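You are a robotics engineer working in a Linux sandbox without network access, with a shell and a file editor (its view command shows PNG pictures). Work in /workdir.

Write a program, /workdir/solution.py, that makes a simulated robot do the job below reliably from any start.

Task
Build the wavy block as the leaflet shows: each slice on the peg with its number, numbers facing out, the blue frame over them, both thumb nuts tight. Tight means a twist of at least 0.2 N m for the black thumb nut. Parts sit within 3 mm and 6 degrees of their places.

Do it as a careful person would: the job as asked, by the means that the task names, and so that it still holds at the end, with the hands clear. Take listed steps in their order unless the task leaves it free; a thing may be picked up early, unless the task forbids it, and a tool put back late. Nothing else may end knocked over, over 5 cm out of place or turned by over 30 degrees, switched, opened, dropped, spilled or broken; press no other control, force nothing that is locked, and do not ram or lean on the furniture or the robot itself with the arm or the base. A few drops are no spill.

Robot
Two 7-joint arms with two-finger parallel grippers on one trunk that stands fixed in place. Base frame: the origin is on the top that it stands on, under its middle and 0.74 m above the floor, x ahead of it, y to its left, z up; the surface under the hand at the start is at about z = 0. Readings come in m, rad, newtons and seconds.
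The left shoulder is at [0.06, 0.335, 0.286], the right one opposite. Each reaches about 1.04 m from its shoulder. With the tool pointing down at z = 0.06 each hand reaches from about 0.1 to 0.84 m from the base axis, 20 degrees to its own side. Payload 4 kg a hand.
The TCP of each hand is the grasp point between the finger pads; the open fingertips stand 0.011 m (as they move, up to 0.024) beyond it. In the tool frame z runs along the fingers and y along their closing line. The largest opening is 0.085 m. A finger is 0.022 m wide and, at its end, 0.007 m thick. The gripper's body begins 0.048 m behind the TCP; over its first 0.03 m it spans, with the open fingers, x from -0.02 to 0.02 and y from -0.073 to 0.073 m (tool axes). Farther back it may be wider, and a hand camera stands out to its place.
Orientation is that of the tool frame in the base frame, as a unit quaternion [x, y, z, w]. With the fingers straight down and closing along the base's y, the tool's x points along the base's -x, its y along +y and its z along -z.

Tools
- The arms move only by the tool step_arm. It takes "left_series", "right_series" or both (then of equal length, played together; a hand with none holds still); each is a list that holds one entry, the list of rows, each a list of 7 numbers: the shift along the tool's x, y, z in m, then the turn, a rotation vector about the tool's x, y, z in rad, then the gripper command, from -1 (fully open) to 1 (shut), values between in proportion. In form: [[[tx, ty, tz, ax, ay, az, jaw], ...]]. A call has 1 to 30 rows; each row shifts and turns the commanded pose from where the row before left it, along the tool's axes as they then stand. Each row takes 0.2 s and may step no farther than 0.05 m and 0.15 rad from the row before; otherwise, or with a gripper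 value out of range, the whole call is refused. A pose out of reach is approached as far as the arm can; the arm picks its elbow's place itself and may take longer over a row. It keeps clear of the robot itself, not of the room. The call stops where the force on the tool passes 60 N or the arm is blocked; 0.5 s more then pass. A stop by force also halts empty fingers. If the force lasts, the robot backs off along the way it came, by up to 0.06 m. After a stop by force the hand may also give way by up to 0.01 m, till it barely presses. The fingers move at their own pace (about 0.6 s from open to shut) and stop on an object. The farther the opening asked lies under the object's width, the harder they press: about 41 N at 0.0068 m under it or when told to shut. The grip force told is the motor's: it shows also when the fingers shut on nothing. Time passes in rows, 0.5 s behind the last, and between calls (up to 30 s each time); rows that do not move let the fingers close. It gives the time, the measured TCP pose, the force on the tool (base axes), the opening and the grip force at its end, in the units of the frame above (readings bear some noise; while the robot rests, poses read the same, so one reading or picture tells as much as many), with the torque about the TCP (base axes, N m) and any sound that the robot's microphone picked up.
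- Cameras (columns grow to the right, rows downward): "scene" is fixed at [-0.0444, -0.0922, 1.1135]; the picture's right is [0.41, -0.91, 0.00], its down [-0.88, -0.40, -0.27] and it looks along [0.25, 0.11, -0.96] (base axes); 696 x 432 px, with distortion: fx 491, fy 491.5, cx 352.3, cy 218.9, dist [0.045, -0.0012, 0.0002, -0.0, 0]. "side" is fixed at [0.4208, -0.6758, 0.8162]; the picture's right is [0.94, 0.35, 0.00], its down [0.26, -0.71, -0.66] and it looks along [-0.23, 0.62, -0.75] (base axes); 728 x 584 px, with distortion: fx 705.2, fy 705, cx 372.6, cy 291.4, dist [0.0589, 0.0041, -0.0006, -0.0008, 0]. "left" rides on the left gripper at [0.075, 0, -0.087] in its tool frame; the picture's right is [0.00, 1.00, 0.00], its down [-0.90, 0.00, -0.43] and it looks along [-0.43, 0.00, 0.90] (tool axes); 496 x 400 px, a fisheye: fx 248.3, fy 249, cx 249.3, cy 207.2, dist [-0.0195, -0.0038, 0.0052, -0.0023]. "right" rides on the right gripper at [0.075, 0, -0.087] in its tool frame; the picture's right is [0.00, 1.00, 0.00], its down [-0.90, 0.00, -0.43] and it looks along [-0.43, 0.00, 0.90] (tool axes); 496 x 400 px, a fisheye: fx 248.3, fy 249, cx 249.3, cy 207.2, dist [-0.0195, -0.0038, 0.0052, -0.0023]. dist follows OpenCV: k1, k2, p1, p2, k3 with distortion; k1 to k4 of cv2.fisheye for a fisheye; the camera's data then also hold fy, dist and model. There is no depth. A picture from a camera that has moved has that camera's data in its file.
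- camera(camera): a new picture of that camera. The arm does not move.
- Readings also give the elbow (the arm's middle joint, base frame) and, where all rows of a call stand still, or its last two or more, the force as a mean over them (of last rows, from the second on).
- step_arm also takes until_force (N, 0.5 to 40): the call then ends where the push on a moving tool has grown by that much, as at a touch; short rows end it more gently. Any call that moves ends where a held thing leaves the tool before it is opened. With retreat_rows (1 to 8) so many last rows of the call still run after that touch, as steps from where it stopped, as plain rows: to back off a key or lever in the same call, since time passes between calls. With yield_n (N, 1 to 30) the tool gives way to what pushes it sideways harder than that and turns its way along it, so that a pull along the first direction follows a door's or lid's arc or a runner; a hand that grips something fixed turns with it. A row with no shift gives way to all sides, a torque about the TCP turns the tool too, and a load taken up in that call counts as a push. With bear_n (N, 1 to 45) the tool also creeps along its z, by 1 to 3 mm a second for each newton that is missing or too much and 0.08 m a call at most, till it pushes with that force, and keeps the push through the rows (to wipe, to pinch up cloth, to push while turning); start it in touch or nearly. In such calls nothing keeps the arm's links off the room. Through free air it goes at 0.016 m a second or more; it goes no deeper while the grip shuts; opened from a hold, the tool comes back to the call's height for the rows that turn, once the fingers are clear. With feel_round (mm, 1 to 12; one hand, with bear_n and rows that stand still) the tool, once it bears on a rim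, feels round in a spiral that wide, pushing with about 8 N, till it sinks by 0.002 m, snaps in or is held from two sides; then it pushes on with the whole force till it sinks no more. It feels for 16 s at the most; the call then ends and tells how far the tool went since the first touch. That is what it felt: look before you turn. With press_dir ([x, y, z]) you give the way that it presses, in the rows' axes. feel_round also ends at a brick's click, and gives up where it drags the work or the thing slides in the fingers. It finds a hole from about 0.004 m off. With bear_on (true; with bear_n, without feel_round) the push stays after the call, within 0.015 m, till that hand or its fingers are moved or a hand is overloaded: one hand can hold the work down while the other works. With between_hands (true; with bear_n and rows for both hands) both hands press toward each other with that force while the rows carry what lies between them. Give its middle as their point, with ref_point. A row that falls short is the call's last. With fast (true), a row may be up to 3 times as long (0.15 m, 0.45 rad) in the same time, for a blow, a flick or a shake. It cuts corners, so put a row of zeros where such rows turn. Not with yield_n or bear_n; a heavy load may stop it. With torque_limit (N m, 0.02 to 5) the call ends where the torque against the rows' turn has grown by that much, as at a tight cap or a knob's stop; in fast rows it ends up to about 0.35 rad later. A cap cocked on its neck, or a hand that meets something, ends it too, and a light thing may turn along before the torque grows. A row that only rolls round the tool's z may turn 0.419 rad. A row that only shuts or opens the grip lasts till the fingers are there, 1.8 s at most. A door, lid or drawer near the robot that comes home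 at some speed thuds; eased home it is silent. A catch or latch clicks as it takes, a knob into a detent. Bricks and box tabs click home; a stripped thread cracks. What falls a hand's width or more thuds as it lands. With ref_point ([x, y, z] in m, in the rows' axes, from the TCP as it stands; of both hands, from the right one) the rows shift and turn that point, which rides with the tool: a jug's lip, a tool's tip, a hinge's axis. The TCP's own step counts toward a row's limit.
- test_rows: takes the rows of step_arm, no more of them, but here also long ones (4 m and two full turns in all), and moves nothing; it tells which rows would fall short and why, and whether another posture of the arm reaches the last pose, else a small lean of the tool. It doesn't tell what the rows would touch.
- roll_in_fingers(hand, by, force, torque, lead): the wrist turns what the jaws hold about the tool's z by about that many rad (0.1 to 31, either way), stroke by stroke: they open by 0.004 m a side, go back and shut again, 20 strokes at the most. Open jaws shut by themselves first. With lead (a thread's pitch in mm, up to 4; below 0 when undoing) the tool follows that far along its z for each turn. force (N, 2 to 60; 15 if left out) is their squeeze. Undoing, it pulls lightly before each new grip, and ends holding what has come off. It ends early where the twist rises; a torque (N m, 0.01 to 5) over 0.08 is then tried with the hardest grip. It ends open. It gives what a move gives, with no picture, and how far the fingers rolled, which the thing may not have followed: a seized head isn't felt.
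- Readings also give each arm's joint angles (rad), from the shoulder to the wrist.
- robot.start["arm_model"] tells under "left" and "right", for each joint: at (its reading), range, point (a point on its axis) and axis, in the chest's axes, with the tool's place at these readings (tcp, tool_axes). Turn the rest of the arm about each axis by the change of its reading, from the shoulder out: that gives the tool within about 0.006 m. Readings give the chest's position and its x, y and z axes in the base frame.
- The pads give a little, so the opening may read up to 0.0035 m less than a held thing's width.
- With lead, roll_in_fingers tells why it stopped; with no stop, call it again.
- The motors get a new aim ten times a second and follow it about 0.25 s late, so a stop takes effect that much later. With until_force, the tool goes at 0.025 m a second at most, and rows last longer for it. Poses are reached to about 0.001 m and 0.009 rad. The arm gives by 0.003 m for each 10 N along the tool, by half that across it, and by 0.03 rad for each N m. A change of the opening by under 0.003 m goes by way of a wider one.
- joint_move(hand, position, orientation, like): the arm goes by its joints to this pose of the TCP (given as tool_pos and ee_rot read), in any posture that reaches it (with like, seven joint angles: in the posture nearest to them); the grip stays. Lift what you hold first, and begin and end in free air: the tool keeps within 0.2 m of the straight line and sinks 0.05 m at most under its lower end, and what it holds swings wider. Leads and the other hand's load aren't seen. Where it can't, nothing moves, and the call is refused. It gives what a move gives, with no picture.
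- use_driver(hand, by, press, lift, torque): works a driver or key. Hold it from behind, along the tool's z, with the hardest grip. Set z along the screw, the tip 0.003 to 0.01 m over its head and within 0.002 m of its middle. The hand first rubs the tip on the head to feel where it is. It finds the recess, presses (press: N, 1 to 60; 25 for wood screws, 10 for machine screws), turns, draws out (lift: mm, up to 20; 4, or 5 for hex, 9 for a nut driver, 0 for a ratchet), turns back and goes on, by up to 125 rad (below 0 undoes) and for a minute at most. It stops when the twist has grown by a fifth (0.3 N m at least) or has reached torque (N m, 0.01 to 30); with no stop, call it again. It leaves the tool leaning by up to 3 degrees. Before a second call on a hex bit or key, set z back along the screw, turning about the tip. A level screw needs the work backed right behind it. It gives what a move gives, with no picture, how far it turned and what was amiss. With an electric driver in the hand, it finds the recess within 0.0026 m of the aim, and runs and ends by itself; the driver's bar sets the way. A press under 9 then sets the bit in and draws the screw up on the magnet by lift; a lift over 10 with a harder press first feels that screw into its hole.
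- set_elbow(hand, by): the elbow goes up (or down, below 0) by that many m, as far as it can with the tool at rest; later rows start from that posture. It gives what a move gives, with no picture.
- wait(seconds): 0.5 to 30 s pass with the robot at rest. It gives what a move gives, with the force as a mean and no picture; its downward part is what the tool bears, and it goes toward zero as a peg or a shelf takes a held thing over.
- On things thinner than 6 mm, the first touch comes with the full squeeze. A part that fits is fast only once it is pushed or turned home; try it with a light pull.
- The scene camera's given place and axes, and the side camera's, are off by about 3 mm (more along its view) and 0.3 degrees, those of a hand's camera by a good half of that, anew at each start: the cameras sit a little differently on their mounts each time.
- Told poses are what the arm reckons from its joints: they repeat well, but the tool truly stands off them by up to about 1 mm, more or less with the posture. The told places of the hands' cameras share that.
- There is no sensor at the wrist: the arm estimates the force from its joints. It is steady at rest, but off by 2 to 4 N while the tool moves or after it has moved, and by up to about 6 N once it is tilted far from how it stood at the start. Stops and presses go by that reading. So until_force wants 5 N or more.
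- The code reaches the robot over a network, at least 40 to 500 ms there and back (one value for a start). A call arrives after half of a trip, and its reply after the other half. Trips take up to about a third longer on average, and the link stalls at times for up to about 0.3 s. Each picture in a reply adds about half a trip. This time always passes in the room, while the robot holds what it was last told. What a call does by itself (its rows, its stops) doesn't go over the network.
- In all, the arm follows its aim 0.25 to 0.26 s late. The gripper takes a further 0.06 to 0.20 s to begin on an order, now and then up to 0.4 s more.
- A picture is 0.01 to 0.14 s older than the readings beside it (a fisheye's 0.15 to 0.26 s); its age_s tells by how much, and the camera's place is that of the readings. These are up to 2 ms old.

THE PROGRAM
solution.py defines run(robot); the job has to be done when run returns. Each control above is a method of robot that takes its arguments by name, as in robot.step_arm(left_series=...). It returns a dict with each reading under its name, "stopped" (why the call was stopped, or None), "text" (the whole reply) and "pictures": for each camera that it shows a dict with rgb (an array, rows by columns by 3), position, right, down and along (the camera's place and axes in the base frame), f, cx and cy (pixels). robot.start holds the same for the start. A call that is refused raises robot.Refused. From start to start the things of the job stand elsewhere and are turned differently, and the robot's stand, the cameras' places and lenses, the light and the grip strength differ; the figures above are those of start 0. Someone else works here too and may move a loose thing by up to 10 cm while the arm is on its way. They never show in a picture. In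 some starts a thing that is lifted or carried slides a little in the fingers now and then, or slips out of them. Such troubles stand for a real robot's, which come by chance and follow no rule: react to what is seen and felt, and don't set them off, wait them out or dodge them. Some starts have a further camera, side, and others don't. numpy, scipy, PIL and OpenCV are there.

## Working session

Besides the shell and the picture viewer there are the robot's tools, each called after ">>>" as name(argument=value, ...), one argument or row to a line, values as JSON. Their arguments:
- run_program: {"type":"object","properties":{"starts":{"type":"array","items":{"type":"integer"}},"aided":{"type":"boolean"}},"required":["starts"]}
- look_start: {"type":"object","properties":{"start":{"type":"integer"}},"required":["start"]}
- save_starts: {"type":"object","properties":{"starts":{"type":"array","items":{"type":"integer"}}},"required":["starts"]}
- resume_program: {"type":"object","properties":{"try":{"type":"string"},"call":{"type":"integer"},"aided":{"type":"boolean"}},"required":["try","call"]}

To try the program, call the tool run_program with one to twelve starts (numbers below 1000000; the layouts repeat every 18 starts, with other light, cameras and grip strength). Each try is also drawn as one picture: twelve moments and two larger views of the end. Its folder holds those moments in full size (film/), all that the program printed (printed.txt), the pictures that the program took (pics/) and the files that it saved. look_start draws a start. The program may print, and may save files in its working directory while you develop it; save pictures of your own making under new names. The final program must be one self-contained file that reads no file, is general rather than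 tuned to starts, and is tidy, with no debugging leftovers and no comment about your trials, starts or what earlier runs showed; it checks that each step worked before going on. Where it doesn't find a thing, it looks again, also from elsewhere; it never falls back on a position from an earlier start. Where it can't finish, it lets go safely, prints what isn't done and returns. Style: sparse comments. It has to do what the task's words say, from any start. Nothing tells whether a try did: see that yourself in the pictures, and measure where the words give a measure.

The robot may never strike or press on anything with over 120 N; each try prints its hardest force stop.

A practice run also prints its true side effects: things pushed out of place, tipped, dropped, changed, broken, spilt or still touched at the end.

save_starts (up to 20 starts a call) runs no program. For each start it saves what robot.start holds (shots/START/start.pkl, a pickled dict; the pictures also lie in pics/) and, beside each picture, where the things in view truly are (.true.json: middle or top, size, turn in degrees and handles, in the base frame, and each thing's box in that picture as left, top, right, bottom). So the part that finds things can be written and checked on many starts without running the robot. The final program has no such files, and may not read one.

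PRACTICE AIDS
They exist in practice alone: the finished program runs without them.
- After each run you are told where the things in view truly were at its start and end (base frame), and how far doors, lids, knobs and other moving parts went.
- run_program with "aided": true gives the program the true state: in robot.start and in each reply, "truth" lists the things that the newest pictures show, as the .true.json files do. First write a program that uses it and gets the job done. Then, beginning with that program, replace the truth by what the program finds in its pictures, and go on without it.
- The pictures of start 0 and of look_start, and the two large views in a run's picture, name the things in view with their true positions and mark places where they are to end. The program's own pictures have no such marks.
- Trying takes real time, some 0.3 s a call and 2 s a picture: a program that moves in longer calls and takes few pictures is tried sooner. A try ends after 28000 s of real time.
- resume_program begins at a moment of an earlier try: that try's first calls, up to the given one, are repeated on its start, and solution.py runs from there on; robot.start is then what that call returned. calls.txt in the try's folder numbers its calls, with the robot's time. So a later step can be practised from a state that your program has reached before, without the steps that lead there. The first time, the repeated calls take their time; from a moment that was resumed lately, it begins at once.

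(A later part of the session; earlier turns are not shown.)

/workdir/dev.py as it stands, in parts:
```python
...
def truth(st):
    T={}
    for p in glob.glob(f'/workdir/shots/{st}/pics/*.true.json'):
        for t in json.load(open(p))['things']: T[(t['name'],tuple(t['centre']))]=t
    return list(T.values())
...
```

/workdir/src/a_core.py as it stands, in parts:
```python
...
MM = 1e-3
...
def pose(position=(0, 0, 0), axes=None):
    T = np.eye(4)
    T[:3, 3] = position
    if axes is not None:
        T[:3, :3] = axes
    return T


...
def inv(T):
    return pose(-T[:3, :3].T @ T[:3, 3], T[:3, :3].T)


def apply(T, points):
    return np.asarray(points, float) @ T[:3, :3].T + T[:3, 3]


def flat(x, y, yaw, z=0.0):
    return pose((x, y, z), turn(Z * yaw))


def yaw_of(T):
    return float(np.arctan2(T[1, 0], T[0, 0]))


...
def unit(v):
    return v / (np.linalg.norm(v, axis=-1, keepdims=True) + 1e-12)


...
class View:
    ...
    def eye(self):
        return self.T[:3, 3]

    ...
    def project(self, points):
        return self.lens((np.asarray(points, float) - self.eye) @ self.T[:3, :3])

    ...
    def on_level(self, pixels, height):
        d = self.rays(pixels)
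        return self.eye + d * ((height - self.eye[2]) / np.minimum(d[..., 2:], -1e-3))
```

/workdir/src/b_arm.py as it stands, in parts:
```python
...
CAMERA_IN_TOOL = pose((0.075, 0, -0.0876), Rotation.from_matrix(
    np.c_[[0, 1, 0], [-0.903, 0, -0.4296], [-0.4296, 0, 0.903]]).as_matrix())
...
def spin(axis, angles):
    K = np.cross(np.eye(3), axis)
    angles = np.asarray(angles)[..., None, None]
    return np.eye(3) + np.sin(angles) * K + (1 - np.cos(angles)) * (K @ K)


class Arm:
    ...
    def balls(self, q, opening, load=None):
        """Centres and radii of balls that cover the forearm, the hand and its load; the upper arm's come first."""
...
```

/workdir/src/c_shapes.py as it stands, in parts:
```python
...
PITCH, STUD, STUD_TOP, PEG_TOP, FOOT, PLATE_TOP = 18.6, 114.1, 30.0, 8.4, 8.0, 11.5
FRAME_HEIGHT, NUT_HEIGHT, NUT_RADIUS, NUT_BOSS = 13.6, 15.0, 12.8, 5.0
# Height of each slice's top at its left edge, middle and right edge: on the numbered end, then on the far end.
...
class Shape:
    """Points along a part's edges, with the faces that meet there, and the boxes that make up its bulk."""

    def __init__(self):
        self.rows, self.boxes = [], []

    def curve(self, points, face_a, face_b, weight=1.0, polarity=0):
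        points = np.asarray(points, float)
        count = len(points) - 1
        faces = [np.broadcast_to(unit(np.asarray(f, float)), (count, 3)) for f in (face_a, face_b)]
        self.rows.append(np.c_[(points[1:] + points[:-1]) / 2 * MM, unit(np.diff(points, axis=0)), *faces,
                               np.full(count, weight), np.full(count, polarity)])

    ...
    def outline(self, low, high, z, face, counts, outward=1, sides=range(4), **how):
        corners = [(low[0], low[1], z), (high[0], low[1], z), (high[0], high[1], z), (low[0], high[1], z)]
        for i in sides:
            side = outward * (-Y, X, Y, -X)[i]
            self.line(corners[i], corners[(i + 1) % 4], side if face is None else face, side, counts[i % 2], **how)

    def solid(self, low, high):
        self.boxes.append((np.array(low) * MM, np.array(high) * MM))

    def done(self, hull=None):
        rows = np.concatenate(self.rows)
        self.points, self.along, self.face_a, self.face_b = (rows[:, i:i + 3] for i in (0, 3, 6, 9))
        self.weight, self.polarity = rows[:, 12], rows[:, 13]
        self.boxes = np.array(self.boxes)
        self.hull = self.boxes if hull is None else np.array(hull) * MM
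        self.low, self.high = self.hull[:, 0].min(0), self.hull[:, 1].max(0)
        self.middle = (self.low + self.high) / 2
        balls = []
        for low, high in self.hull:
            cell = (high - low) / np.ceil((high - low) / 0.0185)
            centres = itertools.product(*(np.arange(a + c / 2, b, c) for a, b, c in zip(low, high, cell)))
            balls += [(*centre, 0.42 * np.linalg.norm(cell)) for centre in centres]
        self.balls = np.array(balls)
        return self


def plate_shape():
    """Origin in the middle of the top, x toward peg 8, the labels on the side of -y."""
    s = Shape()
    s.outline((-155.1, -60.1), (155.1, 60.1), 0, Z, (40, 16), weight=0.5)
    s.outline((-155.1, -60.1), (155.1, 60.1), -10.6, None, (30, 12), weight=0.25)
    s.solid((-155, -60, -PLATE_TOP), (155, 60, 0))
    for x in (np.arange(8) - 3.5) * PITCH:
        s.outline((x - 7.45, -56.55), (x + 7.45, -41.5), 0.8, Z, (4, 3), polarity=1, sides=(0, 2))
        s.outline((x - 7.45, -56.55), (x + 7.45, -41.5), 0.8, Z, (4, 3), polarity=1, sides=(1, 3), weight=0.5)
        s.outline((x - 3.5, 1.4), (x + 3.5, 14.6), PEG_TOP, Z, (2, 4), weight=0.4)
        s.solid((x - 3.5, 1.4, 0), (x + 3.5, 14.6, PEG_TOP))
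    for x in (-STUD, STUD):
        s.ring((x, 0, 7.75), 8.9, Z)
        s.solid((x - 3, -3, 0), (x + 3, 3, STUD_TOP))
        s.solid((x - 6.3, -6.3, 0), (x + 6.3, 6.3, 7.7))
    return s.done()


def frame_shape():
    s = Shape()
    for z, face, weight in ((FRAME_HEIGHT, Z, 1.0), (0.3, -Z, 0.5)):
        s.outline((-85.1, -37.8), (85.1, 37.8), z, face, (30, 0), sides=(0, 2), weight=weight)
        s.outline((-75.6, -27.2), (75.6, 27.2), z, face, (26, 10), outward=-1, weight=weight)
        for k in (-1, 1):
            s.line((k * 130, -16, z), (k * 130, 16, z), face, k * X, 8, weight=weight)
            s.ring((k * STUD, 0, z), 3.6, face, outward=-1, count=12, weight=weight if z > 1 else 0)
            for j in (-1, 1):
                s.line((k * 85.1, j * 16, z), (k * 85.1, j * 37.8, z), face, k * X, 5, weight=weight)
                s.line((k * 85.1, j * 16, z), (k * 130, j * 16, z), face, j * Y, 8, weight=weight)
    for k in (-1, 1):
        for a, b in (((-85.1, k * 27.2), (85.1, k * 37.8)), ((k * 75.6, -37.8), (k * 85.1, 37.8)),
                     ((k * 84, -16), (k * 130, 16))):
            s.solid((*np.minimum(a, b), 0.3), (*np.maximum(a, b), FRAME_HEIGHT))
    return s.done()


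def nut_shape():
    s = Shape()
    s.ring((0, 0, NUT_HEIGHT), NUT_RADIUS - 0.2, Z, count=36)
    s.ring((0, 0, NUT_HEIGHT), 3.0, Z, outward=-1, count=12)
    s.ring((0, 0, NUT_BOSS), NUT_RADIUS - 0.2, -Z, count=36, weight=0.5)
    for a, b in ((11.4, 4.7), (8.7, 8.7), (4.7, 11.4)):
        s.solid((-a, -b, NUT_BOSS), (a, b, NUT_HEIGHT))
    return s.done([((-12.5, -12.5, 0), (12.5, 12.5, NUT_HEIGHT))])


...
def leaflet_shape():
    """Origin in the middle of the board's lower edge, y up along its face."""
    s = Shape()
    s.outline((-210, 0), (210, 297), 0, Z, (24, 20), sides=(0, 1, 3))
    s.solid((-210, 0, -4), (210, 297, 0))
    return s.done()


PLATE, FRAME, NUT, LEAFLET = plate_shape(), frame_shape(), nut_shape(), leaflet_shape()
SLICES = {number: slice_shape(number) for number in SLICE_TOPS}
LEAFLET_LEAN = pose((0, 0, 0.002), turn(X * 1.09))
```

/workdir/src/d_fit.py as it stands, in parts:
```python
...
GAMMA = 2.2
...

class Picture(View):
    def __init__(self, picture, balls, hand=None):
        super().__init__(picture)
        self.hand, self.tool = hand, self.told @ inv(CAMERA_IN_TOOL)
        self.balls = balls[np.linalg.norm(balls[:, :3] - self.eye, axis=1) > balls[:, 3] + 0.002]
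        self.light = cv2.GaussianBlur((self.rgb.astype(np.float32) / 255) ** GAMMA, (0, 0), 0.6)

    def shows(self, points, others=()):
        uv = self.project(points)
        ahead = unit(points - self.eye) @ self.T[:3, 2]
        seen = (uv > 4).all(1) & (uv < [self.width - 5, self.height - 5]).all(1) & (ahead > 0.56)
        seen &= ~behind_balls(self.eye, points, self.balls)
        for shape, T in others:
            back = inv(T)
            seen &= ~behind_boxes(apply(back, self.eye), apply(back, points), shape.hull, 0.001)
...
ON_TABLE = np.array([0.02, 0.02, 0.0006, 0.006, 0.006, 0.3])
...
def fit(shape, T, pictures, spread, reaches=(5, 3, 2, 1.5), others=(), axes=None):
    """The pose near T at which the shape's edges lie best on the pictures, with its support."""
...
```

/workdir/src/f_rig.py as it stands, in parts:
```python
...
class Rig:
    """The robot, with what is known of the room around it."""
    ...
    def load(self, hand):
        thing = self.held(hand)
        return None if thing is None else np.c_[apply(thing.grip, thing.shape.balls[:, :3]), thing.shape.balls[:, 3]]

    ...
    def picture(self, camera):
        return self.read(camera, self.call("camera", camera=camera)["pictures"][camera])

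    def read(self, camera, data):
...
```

View /workdir/v/a.png

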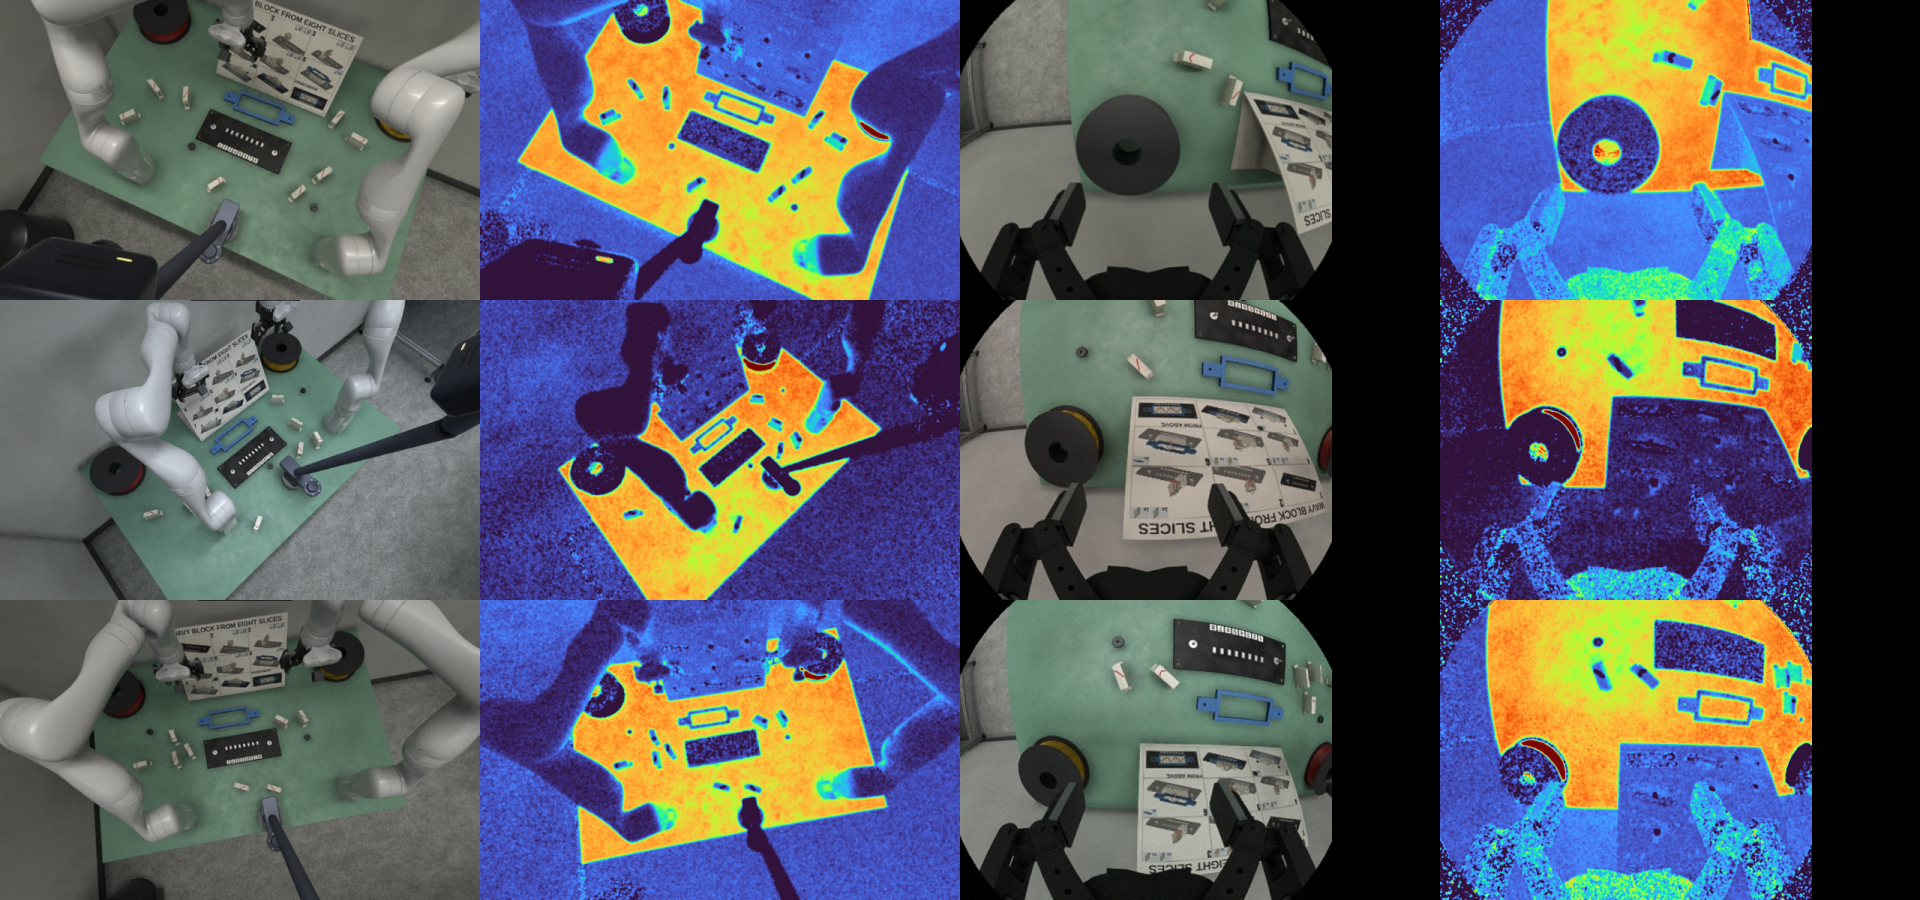

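```bash
cd /workdir && python3 - <<'E'
s=open('src/c_shapes.py').read()
s=s.replace('''    def __init__(self):
        self.rows, self.boxes = [], []

    def curve(self, points, face_a, face_b, weight=1.0, polarity=0):''','''    def __init__(self, colour):
        self.colour, self.rows, self.boxes = colour, [], []

    def curve(self, points, face_a, face_b, weight=1.0, polarity=0, outer=True):''')
s=s.replace('''np.full(count, weight), np.full(count, polarity)])''','''np.tile([weight, polarity, outer], (count, 1))])''')
s=s.replace('''        self.weight, self.polarity = rows[:, 12], rows[:, 13]
''','''        self.weight, self.polarity, outer = rows[:, 12], rows[:, 13], np.flatnonzero(rows[:, 14])
        self.outer = outer[np.unique(np.linspace(0, len(outer) - 1, 56).astype(int))]
''')
s=s.replace('''    s = Shape()
    s.outline((-155.1''','''    s = Shape("dark")
    s.outline((-155.1''')
s=s.replace('''        s.outline((x - 7.45, -56.55), (x + 7.45, -41.5), 0.8, Z, (4, 3), polarity=1, sides=(0, 2))
        s.outline((x - 7.45, -56.55), (x + 7.45, -41.5), 0.8, Z, (4, 3), polarity=1, sides=(1, 3), weight=0.5)
        s.outline((x - 3.5, 1.4), (x + 3.5, 14.6), PEG_TOP, Z, (2, 4), weight=0.4)
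''','''        for sides, weight in (((0, 2), 1.0), ((1, 3), 0.5)):
            s.outline((x - 7.45, -56.55), (x + 7.45, -41.5), 0.8, Z, (4, 3), sides=sides, weight=weight,
                      polarity=1, outer=False)
        s.outline((x - 3.5, 1.4), (x + 3.5, 14.6), PEG_TOP, Z, (2, 4), weight=0.4, outer=False)
''')
s=s.replace('s.ring((x, 0, 7.75), 8.9, Z)','s.ring((x, 0, 7.75), 8.9, Z, outer=False)')
s=s.replace('''def frame_shape():
    s = Shape()''','''def frame_shape():
    s = Shape("blue")''')
s=s.replace('count=12, weight=weight if z > 1 else 0)','count=12, weight=float(z > 1), outer=False)')
s=s.replace('''def nut_shape():
    s = Shape()''','''def nut_shape():
    s = Shape("dull")''')
s=s.replace('s.ring((0, 0, NUT_HEIGHT), 3.0, Z, outward=-1, count=12)','s.ring((0, 0, NUT_HEIGHT), NUT_HOLE, Z, outward=-1, count=12, outer=False)')
s=s.replace('FRAME_HEIGHT, NUT_HEIGHT, NUT_RADIUS, NUT_BOSS = 13.6, 15.0, 12.8, 5.0','FRAME_HEIGHT, NUT_HEIGHT, NUT_RADIUS, NUT_BOSS, NUT_HOLE = 13.6, 15.0, 12.8, 5.0, 3.3')
s=s.replace('''    s = Shape()
    x = np.linspace(-9, 9, 8)''','''    s = Shape("pale")
    x = np.linspace(-9, 9, 8)''')
s=s.replace('''    s = Shape()
    s.outline((-210''','''    s = Shape("pale")
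    s.outline((-210''')
s=s.replace('''PLATE, FRAME, NUT, LEAFLET = plate_shape(), frame_shape(), nut_shape(), leaflet_shape()''','''def spool_shape():
    s = Shape("dull")
    s.ring((0, 0, 65), 100, Z, count=48)
    for a, b in ((100, 41), (75, 75), (41, 100)):
        s.solid((-a, -b, 0), (a, b, 66))
    return s.done()


PLATE, FRAME, NUT, LEAFLET, SPOOL = plate_shape(), frame_shape(), nut_shape(), leaflet_shape(), spool_shape()''')
open('src/c_shapes.py','w').write(s)

s=open('src/d_fit.py').read()
s=s.replace('''class Picture(View):
    def __init__(self, picture, balls, hand=None):
        super().__init__(picture)
        self.hand, self.tool = hand, self.told @ inv(CAMERA_IN_TOOL)
        self.balls = balls[np.linalg.norm(balls[:, :3] - self.eye, axis=1) > balls[:, 3] + 0.002]
        self.light = cv2.GaussianBlur((self.rgb.astype(np.float32) / 255) ** GAMMA, (0, 0), 0.6)
''','''def ramp(value, low, high):
    return np.clip((value - low) / (high - low), 0, 1)


def colour_maps(rgb):
    """How much each pixel looks like each kind of thing, judged against the green table."""
    red, green, blue = np.moveaxis(np.log(cv2.GaussianBlur(rgb.astype(np.float32), (0, 0), 0.7) + 8), 2, 0)
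    tones = np.stack([green - (red + blue) / 2, blue - red, (red + green + blue) / 3])
    table = (tones[0] > 0.12) & (tones[2] > 3.7)
    usual = np.median(tones[:, table], axis=1) if table.sum() > 2000 else np.array([0.19, 0.05, 4.6])
    greenness, blueness, light = tones - usual.astype(np.float32)[:, None, None]
    maps = {"blue": ramp(blueness, 0.2, 0.35), "red": ramp(red - green, 0.05, 0.45)}
    maps["table"] = ramp(greenness, -0.085, -0.045) * (1 - maps["blue"]) * (blueness > -0.3)
    other = (1 - maps["table"]) * (1 - maps["blue"])
    maps["pale"], maps["dark"] = other * ramp(light, -0.8, -0.6), other * ramp(-light, 0.1, 0.35)
    maps["dull"] = other * ramp(-light, -0.1, 0.1)
    return maps


def box_rim(boxes):
    """Points along the twelve edges of each box."""
    steps = np.array([p for p in itertools.product(np.linspace(0, 1, 5), repeat=3) if np.isin(p, (0, 1)).sum() > 1])
    return boxes[:, :1] + steps * (boxes[:, 1:] - boxes[:, :1])


class Picture(View):
    def __init__(self, picture, balls, hand=None):
        super().__init__(picture)
        self.hand, self.tool = hand, self.told @ inv(CAMERA_IN_TOOL)
        self.balls = balls[np.linalg.norm(balls[:, :3] - self.eye, axis=1) > balls[:, 3] + 0.002]
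        self.light = cv2.GaussianBlur((self.rgb.astype(np.float32) / 255) ** GAMMA, (0, 0), 0.6)
        self.colours = colour_maps(self.rgb)

    def pixel_size(self, point):
        return np.linalg.norm(point - self.eye) / self.focal[0]

    def open_area(self, others=()):
        """1 where neither the robot nor one of the other things stands in the picture."""
        way = self.balls[:, :3] - self.eye
        far, radius = np.linalg.norm(way, axis=1), self.balls[:, 3]
        across = unit(np.cross(way, (0.1, 0.7, 0.7)))
        angle = np.linspace(0, 2 * np.pi, 12, endpoint=False)[:, None, None]
        spokes = np.cos(angle) * across + np.sin(angle) * np.cross(unit(way), across)
        rims = list((self.balls[:, :3] + spokes * (radius * far / np.sqrt(far ** 2 - radius ** 2))[:, None]).swapaxes(0, 1))
        for shape, T in others:
            grow = 0.0015 + 1.5 * self.pixel_size(T[:3, 3]) * (1 if self.hand else 2)
            rims += list(apply(T, box_rim(shape.hull + [[-grow], [grow]])))
        area = np.zeros((self.height, self.width), np.uint8)
        area[3:-3, 3:-3] = 1
        if self.fisheye:
            area &= cv2.circle(0 * area, tuple(self.centre.astype(int).tolist()), int(self.focal[0] * 0.97), 1, -1)
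        for rim in rims:
            if (unit(rim - self.eye) @ self.T[:3, 2]).max() > 0.5:
                cv2.fillConvexPoly(area, cv2.convexHull(np.round(self.project(rim)).astype(np.int32)), 0)
        return area

    def sample(self, image, points):
        uv = np.clip(np.round(self.project(points)), 0, [self.width - 1, self.height - 1]).astype(int)
        return image[uv[..., 1], uv[..., 0]]
''')
open('src/d_fit.py','w').write(s)
E
cat > src/e_find.py <<'E'
# ---------------------------------------------------------------- finding a part in a picture

class Search:
    """Compares the outline that a shape would have with the area of its colour in one picture."""

    def __init__(self, picture, colour, others):
        self.picture, self.others = picture, others
        self.area = picture.open_area(others)
        self.layers = np.dstack([picture.colours[colour] * self.area, self.area])
        self.random = np.random.default_rng(0)

    def scores(self, shape, T, margin):
        """For rows of poses: how well the colour fills the outline and ends there, and the share of it in view."""
        points, a, b = (rows[shape.outer] for rows in (shape.points, shape.face_a, shape.face_b))
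        R, place = T[:, :3, :3], T[:, None, :3, 3]
        sight = (self.picture.eye - place) @ R - points
        rim = ((sight * a).sum(-1) > 0) != ((sight * b).sum(-1) > 0)
        inner, outer = (self.picture.sample(self.layers, (points + k * margin * (a + b)) @ R.swapaxes(1, 2) + place)
                        for k in (-1, 1))
        both = rim * inner[..., 1] * outer[..., 1]
        filled = inner[..., 0].sum(1) / (0.8 * inner[..., 1].sum(1) + 0.2 * len(points))
        ends = (both * (inner[..., 0] - outer[..., 0])).sum(1) / (0.7 * both.sum(1) + 0.3 * rim.sum(1) + 1e-6)
        return (filled + ends) / 2, inner[..., 1].mean(1)

    def seeds(self, level, spacing, radius):
        rows, columns = np.nonzero(self.layers[::2, ::2, 0] > 0.5)
        points = self.picture.on_level(2 * np.c_[columns, rows], level)
        points = points[(np.abs(points[:, :2] - (0.3, 0)) < (0.45, 0.85)).all(1)]
        points = np.c_[np.unique(np.round(points[:, :2] / spacing), axis=0) * spacing]
        points = np.c_[points, np.full(len(points), level)]
        ring = radius * spin(Z, np.arange(12) * np.pi / 6) @ X
        around = self.picture.sample(self.layers, points[:, None] + ring)
        return points[(around[..., 1] - around[..., 0]).sum(1) > 2.5]

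    def guesses(self, shape, rest, yaws, margin, anchor=None):
        """Rough poses of the shape resting in the given way, with their scores."""
        anchor = apply(rest, shape.middle if anchor is None else anchor)
        seeds = self.seeds(anchor[2], 1.5 * margin, 0.5 * np.linalg.norm(shape.high - shape.low) + 0.01)
        turns = np.array([flat(0, 0, yaw) @ pose(-anchor) @ rest for yaw in yaws])
        T = np.tile(turns, (len(seeds), 1, 1))
        T[:, :3, 3] += np.repeat(seeds, len(turns), axis=0)
        parts = [self.scores(shape, T[i:i + 2000], margin)[0] for i in range(0, len(T), 2000)]
        return T, np.concatenate([*parts, []])

    def polish(self, shape, T, margin):
        middle = apply(T, shape.middle)
        finest = max(0.0015, 1.2 * self.picture.pixel_size(middle))
        lever = 0.5 * np.linalg.norm(shape.high - shape.low)
        for scale in (1.0, 1.0, 0.7, 0.5, 0.35, 0.25):
            moves = self.random.normal(0, scale * margin, (120, 3))
            moves[0] = 0
            tries = np.tile(np.eye(4), (len(moves), 1, 1))
            tries[:, :3, :3] = spin(Z, 1.3 * moves[:, 2] / lever)
            tries[:, :3, 3] = middle + moves * (1, 1, 0) - tries[:, :3, :3] @ middle
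            tries = tries @ T
            scores = self.scores(shape, tries, max(scale * margin, min(finest, margin)))[0]
            T = tries[scores.argmax()]
            middle = apply(T, shape.middle)
        return T, scores.max()
E
cat > t12.py <<'E'
from dev import *
class R:
    def __init__(s,st): s.start=pickle.load(open(f'shots/{st}/start.pkl','rb'))
def best(search,shape,rest,yaws,margin,n=3,anchor=None):
    t=time.time(); T,s=search.guesses(shape,rest,yaws,margin,anchor); out=[]; N=len(s)
    for i in range(n):
        if not len(s): break
        k=s.argmax(); Tp,sp=search.polish(shape,T[k],margin); Tf,sup,c=fit(shape,Tp,[search.picture],ON_TABLE,others=search.others)
        out.append((Tf,s[k],sp,sup,c)); keep=np.linalg.norm(T[:,:3,3]-T[k,:3,3],axis=1)>0.04; T,s=T[keep],s[keep]
    return out,N,time.time()-t
if __name__=='__main__':
  for st in range(18):
    rig=Rig(R(st)); tr=truth(st)
    for cam in ('scene',):
        p=rig.read(cam,rig.state['pictures'][cam])
        for name,shape,rest,yaws,m,anc in (('plate',PLATE,pose(Z*PLATE_TOP*MM),np.arange(18)*np.pi/18,0.011,(0,0,0)),('leaflet',LEAFLET,LEAFLET_LEAN,-np.pi/2+np.arange(-6,7)*.08,0.012,(0,.03,0)),('frame',FRAME,np.eye(4),np.arange(36)*np.pi/36,0.004,(0,.032,.007)),('spool',SPOOL,np.eye(4),[0],0.012,(0.06,0,.065))):
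            if name=='frame': yaws=np.arange(72)*np.pi/36
            out,N,dt=best(Search(p,shape.colour,[]),shape,rest,yaws,m,3 if name=='spool' else 2,anc)
            t=[(np.round(t['centre'][:2],3).tolist(),t['yaw']) for t in tr if name in t['name']]
            print(st,cam,name,N,f'{dt:.1f}s',' | '.join(f'{T[0,3]:.3f} {T[1,3]:.3f} {np.degrees(yaw_of(T)):.0f} s={a:.2f} {b:.2f} sup={c:.2f}/{d:.0f}' for T,a,b,c,d in out),t)
E
python3 t12.py
```

```text
0 scene plate 13068 0.2s 0.277 0.059 90 s=0.95 0.82 sup=0.36/225 | 0.277 0.059 90 s=0.61 0.86 sup=0.36/225 []
0 scene leaflet 10842 0.2s 0.474 0.049 -90 s=0.87 0.88 sup=0.88/47 | 0.516 0.030 -75 s=0.67 0.57 sup=0.28/48 [([0.583, 0.048], -90.0)]
0 scene frame 23688 0.4s 0.410 0.059 -88 s=0.99 1.00 sup=0.88/265 | 0.411 0.029 -88 s=0.51 0.64 sup=0.49/265 [([0.423, 0.06], -88.0)]
0 scene spool 966 0.1s 0.220 0.098 3 s=0.61 0.42 sup=0.13/30 | -0.164 0.514 8 s=0.59 0.57 sup=0.11/30 | 0.561 0.058 -11 s=0.56 0.46 sup=0.25/26 [([0.605, -0.41], 90.0)]
1 scene plate 12402 0.2s 0.279 -0.135 90 s=0.92 0.91 sup=0.41/226 | 0.277 -0.164 90 s=0.67 0.70 sup=0.24/227 []
1 scene leaflet 11856 0.2s 0.499 -0.202 -84 s=0.93 0.94 sup=0.80/64 | 0.499 -0.202 -84 s=0.71 0.85 sup=0.80/64 [([0.604, -0.198], -85.0)]
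1 scene frame 20160 0.3s 0.144 -0.121 -96 s=1.00 1.00 sup=0.85/266 | 0.146 -0.093 -96 s=0.51 0.61 sup=0.48/265 [([0.155, -0.125], 84.0)]
1 scene spool 795 0.1s 0.592 -0.602 -8 s=0.92 0.84 sup=0.85/28 | 0.592 -0.602 8 s=0.74 0.83 sup=0.88/28 | 0.592 -0.602 11 s=0.63 0.84 sup=0.86/28 [([0.605, -0.61], 90.0)]
2 scene plate 14310 0.2s 0.286 0.067 91 s=0.91 0.89 sup=0.46/229 | 0.286 0.021 91 s=0.62 0.65 sup=0.26/230 []
2 scene leaflet 13221 0.2s 0.501 0.098 -84 s=0.86 0.86 sup=0.92/44 | 0.497 0.132 -84 s=0.83 0.83 sup=0.63/48 [([0.6, 0.098], -84.0)]
2 scene frame 15912 0.2s 0.420 0.049 -87 s=0.96 1.00 sup=0.75/274 | 0.420 0.049 93 s=0.49 0.97 sup=0.75/274 [([0.424, 0.041], -87.0)]
2 scene spool 828 0.1s 0.230 0.099 -3 s=0.53 0.43 sup=0.32/30 | 0.578 0.132 -10 s=0.50 0.54 sup=0.43/27 | -0.151 0.330 2 s=0.49 0.50 sup=0.15/21 [([0.605, -0.41], 90.0)]
3 scene plate 13068 0.2s 0.290 0.060 90 s=0.94 0.91 sup=0.38/225 | -0.063 -0.606 87 s=0.88 0.78 sup=0.09/210 []
3 scene leaflet 9152 0.1s 0.746 -0.369 -90 s=0.82 0.75 sup=0.43/39 | 0.746 -0.275 -87 s=0.74 0.72 sup=0.31/42 [([0.607, 0.078], -95.0)]
3 scene frame 22824 0.3s 0.400 -0.039 -82 s=0.95 0.98 sup=0.89/270 | 0.399 -0.026 98 s=0.49 0.72 sup=0.62/270 [([0.399, -0.038], -82.0)]
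3 scene spool 841 0.1s 0.606 -0.412 3 s=0.82 0.79 sup=0.69/28 | 0.606 -0.412 -10 s=0.75 0.82 sup=0.73/28 | 0.607 -0.412 -6 s=0.66 0.78 sup=0.66/28 [([0.605, -0.41], 90.0)]
4 scene plate 14472 0.2s 0.287 0.059 90 s=0.95 0.89 sup=0.41/226 | 0.666 0.511 131 s=0.61 0.59 sup=0.12/106 []
4 scene leaflet 11284 0.2s 0.514 0.066 -85 s=0.86 0.85 sup=0.86/47 | 0.570 0.034 -68 s=0.65 0.57 sup=0.40/43 [([0.613, 0.073], -86.0)]
4 scene frame 25920 0.3s 0.418 0.151 -82 s=0.98 1.00 sup=0.94/265 | 0.421 0.131 -82 s=0.51 0.69 sup=0.62/265 [([0.421, 0.152], -82.0)]
4 scene spool 871 0.1s 0.579 0.508 1 s=0.74 0.57 sup=0.37/21 | -0.152 0.551 9 s=0.61 0.57 sup=0.23/25 | -0.154 0.488 -6 s=0.58 0.55 sup=0.26/29 [([0.605, -0.41], 90.0)]
5 scene plate 12942 0.2s 0.289 0.063 90 s=0.93 0.93 sup=0.40/228 | -0.172 0.526 148 s=0.66 0.51 sup=0.12/215 []
5 scene leaflet 11271 0.2s 0.493 0.019 -89 s=0.95 0.94 sup=0.83/64 | 0.540 0.010 -78 s=0.75 0.63 sup=0.34/64 [([0.588, 0.018], -89.0)]
5 scene frame 25344 0.3s 0.416 0.089 -91 s=1.00 1.00 sup=0.93/274 | 0.416 0.066 89 s=0.52 0.69 sup=0.57/274 [([0.417, 0.086], -91.0)]
5 scene spool 946 0.1s -0.185 0.510 1 s=0.64 0.52 sup=0.14/20 | -0.150 0.479 -14 s=0.61 0.56 sup=0.13/28 | 0.231 0.096 -26 s=0.57 0.46 sup=0.29/30 [([0.605, -0.41], 90.0)]
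6 scene plate 8460 0.1s 0.293 -0.044 90 s=0.95 0.92 sup=0.41/229 | 0.293 -0.044 90 s=0.60 0.93 sup=0.41/229 []
6 scene leaflet 8840 0.1s 0.507 -0.066 -91 s=0.93 0.95 sup=0.85/52 | 0.566 -0.087 -90 s=0.73 0.64 sup=0.41/42 [([0.599, -0.063], -91.0)]
6 scene frame 24408 0.3s 0.433 -0.059 91 s=1.00 1.00 sup=0.92/265 | 0.433 -0.048 91 s=0.50 0.73 sup=0.66/265 [([0.43, -0.054], -89.0)]
6 scene spool 526 0.0s 0.240 0.008 3 s=0.53 0.42 sup=0.13/32 | 0.240 -0.086 -2 s=0.52 0.43 sup=0.18/32 | 0.240 -0.053 3 s=0.47 0.41 sup=0.11/32 [([0.605, -0.51], 90.0)]
7 scene plate 12870 0.2s 0.283 0.161 90 s=0.91 0.90 sup=0.43/229 | 0.647 0.751 51 s=0.68 0.60 sup=0.07/124 []
7 scene leaflet 10608 0.2s 0.485 0.090 -87 s=0.81 0.79 sup=0.81/37 | 0.485 0.090 -87 s=0.75 0.80 sup=0.81/37 [([0.587, 0.097], -87.0)]
7 scene frame 18576 0.2s 0.416 0.161 92 s=0.96 0.98 sup=0.80/274 | 0.414 0.203 -90 s=0.47 0.57 sup=0.33/274 [([0.423, 0.16], -88.0)]
7 scene spool 877 0.1s -0.154 0.546 -2 s=0.56 0.55 sup=0.14/28 | -0.255 0.697 -18 s=0.52 0.51 sup=0.06/28 | -0.151 0.616 -10 s=0.52 0.54 sup=0.13/28 [([0.605, -0.31], 90.0)]
8 scene plate 20826 0.3s 0.187 0.062 90 s=0.91 0.91 sup=0.43/229 | 0.302 -0.733 90 s=0.74 0.74 sup=0.20/167 []
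8 scene leaflet 14508 0.2s 0.392 -0.022 -90 s=0.93 0.97 sup=0.87/57 | 0.366 -0.728 -90 s=0.81 0.84 sup=0.50/41 [([0.49, -0.024], -90.0)]
8 scene frame 16992 0.2s 0.321 0.055 90 s=1.00 1.00 sup=0.85/274 | 0.321 0.068 -90 s=0.50 0.73 sup=0.60/274 [([0.323, 0.053], -90.0)]
8 scene spool 1156 0.1s 0.501 -0.406 -7 s=0.78 0.74 sup=0.83/23 | 0.131 0.027 2 s=0.66 0.49 sup=0.24/26 | 0.501 -0.407 15 s=0.65 0.75 sup=0.82/25 [([0.505, -0.41], 90.0)]
9 scene plate 13698 0.2s 0.288 0.065 90 s=0.93 0.86 sup=0.43/229 | -0.114 0.462 90 s=0.77 0.76 sup=0.32/191 []
9 scene leaflet 10205 0.2s 0.530 0.105 -89 s=0.84 0.85 sup=0.91/43 | 0.530 0.105 -89 s=0.71 0.85 sup=0.91/43 [([0.627, 0.102], -88.0)]
9 scene frame 21024 0.2s 0.444 0.036 -95 s=1.00 1.00 sup=0.81/274 | 0.445 0.056 -95 s=0.55 0.71 sup=0.48/274 [([0.445, 0.031], -95.0)]
9 scene spool 783 0.1s -0.149 0.285 3 s=0.56 0.53 sup=0.22/22 | -0.142 0.653 12 s=0.54 0.52 sup=0.17/30 | 0.234 0.100 -5 s=0.54 0.43 sup=0.18/30 [([0.605, -0.41], 90.0)]
10 scene plate 11376 0.2s 0.242 -0.092 90 s=0.95 0.93 sup=0.41/226 | 0.641 -0.602 82 s=0.67 0.59 sup=0.12/181 []
10 scene leaflet 9178 0.1s 0.460 -0.107 -93 s=0.94 0.94 sup=0.83/57 | 0.696 -0.610 -90 s=0.76 0.73 sup=0.46/30 [([0.552, -0.109], -93.0)]
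10 scene frame 23328 0.3s 0.377 -0.152 84 s=1.00 1.00 sup=0.95/274 | 0.379 -0.133 -96 s=0.51 0.72 sup=0.62/274 [([0.375, -0.149], -96.0)]
10 scene spool 754 0.1s 0.556 -0.562 13 s=0.70 0.70 sup=0.77/26 | 0.189 -0.128 16 s=0.56 0.43 sup=0.14/30 | 0.556 -0.561 -10 s=0.53 0.70 sup=0.78/23 [([0.555, -0.56], 90.0)]
11 scene plate 15804 0.2s 0.297 -0.043 90 s=0.93 0.95 sup=0.42/230 | 0.699 -0.457 89 s=0.71 0.64 sup=0.08/224 []
11 scene leaflet 10842 0.2s 0.509 -0.022 -93 s=0.91 0.93 sup=0.90/51 | 0.751 -0.484 -90 s=0.78 0.78 sup=0.64/30 [([0.597, -0.024], -93.0)]
11 scene frame 22176 0.3s 0.434 -0.044 89 s=1.00 1.00 sup=0.94/263 | 0.434 -0.056 88 s=0.54 0.73 sup=0.65/265 [([0.427, -0.041], -91.0)]
11 scene spool 860 0.1s 0.612 -0.513 -8 s=0.74 0.82 sup=0.77/25 | -0.140 0.383 -4 s=0.52 0.46 sup=0.19/16 | -0.140 0.363 4 s=0.48 0.46 sup=0.27/16 [([0.605, -0.51], 90.0)]
12 scene plate 9234 0.1s 0.286 -0.140 90 s=0.93 0.95 sup=0.38/225 | 0.284 -0.188 90 s=0.68 0.71 sup=0.21/225 []
12 scene leaflet 9217 0.1s 0.513 -0.170 -91 s=0.94 0.91 sup=0.78/62 | 0.562 -0.226 -74 s=0.70 0.66 sup=0.31/58 [([0.612, -0.172], -91.0)]
12 scene frame 23616 0.3s 0.452 -0.105 90 s=0.98 0.99 sup=0.94/265 | 0.452 -0.092 -90 s=0.50 0.74 sup=0.66/265 [([0.456, -0.105], -90.0)]
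12 scene spool 623 0.1s 0.230 -0.178 -9 s=0.54 0.45 sup=0.08/30 | 0.623 -0.562 9 s=0.54 0.51 sup=0.25/20 | 0.232 -0.145 6 s=0.48 0.40 sup=0.04/28 [([0.605, -0.61], 90.0)]
13 scene plate 13032 0.2s 0.289 0.054 90 s=0.95 0.92 sup=0.42/230 | 0.704 -0.432 42 s=0.74 0.65 sup=0.09/112 []
13 scene leaflet 13845 0.2s 0.533 0.037 -91 s=0.83 0.80 sup=0.86/38 | 0.533 0.072 -91 s=0.74 0.66 sup=0.64/44 [([0.628, 0.04], -91.0)]
13 scene frame 20808 0.3s 0.429 0.088 89 s=0.99 1.00 sup=0.85/261 | 0.429 0.079 89 s=0.53 0.76 sup=0.62/260 [([0.43, 0.094], 89.0)]
13 scene spool 858 0.1s 0.605 -0.416 -0 s=0.55 0.81 sup=0.80/20 | 0.375 -0.667 5 s=0.53 0.52 sup=0.25/15 | 0.237 0.007 5 s=0.53 0.43 sup=0.18/32 [([0.605, 0.53], 90.0), ([0.605, -0.41], 90.0)]
14 scene plate 16686 0.2s 0.236 0.007 90 s=0.95 0.95 sup=0.41/226 | 0.641 0.568 96 s=0.75 0.64 sup=0.16/143 []
14 scene leaflet 9958 0.2s 0.459 0.089 -89 s=0.95 0.95 sup=0.87/64 | 0.459 0.089 -89 s=0.77 0.95 sup=0.87/64 [([0.556, 0.093], -90.0)]
14 scene frame 24696 0.3s 0.374 0.042 -89 s=1.00 1.00 sup=0.94/265 | 0.373 0.061 -89 s=0.49 0.72 sup=0.61/270 [([0.376, 0.044], -89.0)]
14 scene spool 857 0.1s 0.550 0.480 -4 s=0.65 0.64 sup=0.78/20 | -0.136 0.312 -1 s=0.61 0.57 sup=0.20/17 | -0.158 0.407 7 s=0.61 0.58 sup=0.45/11 [([0.555, -0.46], 90.0)]
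15 scene plate 12852 0.2s 0.297 0.156 90 s=0.92 0.94 sup=0.42/230 | 0.438 -0.774 90 s=0.67 0.67 sup=0.14/204 []
15 scene leaflet 14183 0.2s 0.527 0.236 -93 s=0.92 0.92 sup=0.89/51 | 0.752 -0.183 -91 s=0.79 0.80 sup=0.54/34 [([0.613, 0.237], -92.0)]
15 scene frame 20088 0.2s 0.436 0.189 85 s=1.00 1.00 sup=0.86/265 | 0.435 0.177 85 s=0.51 0.73 sup=0.61/265 [([0.427, 0.193], -95.0)]
15 scene spool 1112 0.1s 0.388 -0.764 6 s=0.51 0.47 sup=0.17/15 | 0.388 -0.681 -8 s=0.50 0.43 sup=0.17/20 | -0.138 0.523 -2 s=0.48 0.43 sup=0.26/13 [([0.605, -0.31], 90.0)]
16 scene plate 10494 0.2s 0.283 0.058 90 s=0.91 0.91 sup=0.44/230 | 0.283 0.003 90 s=0.60 0.65 sup=0.26/230 []
16 scene leaflet 9776 0.1s 0.512 0.024 -86 s=0.91 0.92 sup=0.75/49 | 0.508 0.087 -86 s=0.76 0.79 sup=0.59/41 [([0.614, 0.031], -86.0)]
16 scene frame 26208 0.3s 0.425 0.130 -89 s=0.99 1.00 sup=0.88/274 | 0.426 0.111 91 s=0.52 0.70 sup=0.57/274 [([0.432, 0.133], -89.0)]
16 scene spool 683 0.1s 0.625 0.272 -8 s=0.53 0.46 sup=0.20/15 | -0.146 0.396 -13 s=0.50 0.53 sup=0.18/28 | 0.231 0.086 0 s=0.48 0.42 sup=0.24/30 [([0.605, -0.41], 90.0)]
17 scene plate 21546 0.3s 0.284 -0.030 90 s=0.91 0.91 sup=0.38/225 | 0.686 0.386 87 s=0.75 0.69 sup=0.15/171 []
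17 scene leaflet 12207 0.2s 0.512 -0.093 -89 s=0.88 0.89 sup=0.89/42 | 0.512 -0.093 -89 s=0.72 0.89 sup=0.89/42 [([0.614, -0.104], -89.0)]
17 scene frame 20808 0.2s 0.430 -0.035 97 s=0.95 1.00 sup=0.91/270 | 0.431 -0.047 97 s=0.54 0.74 sup=0.65/270 [([0.436, -0.045], -84.0)]
17 scene spool 1014 0.1s 0.596 -0.494 13 s=0.86 0.81 sup=0.80/28 | 0.596 -0.494 4 s=0.73 0.80 sup=0.84/28 | 0.596 0.439 13 s=0.68 0.75 sup=0.81/28 [([0.605, -0.51], 90.0)]
```

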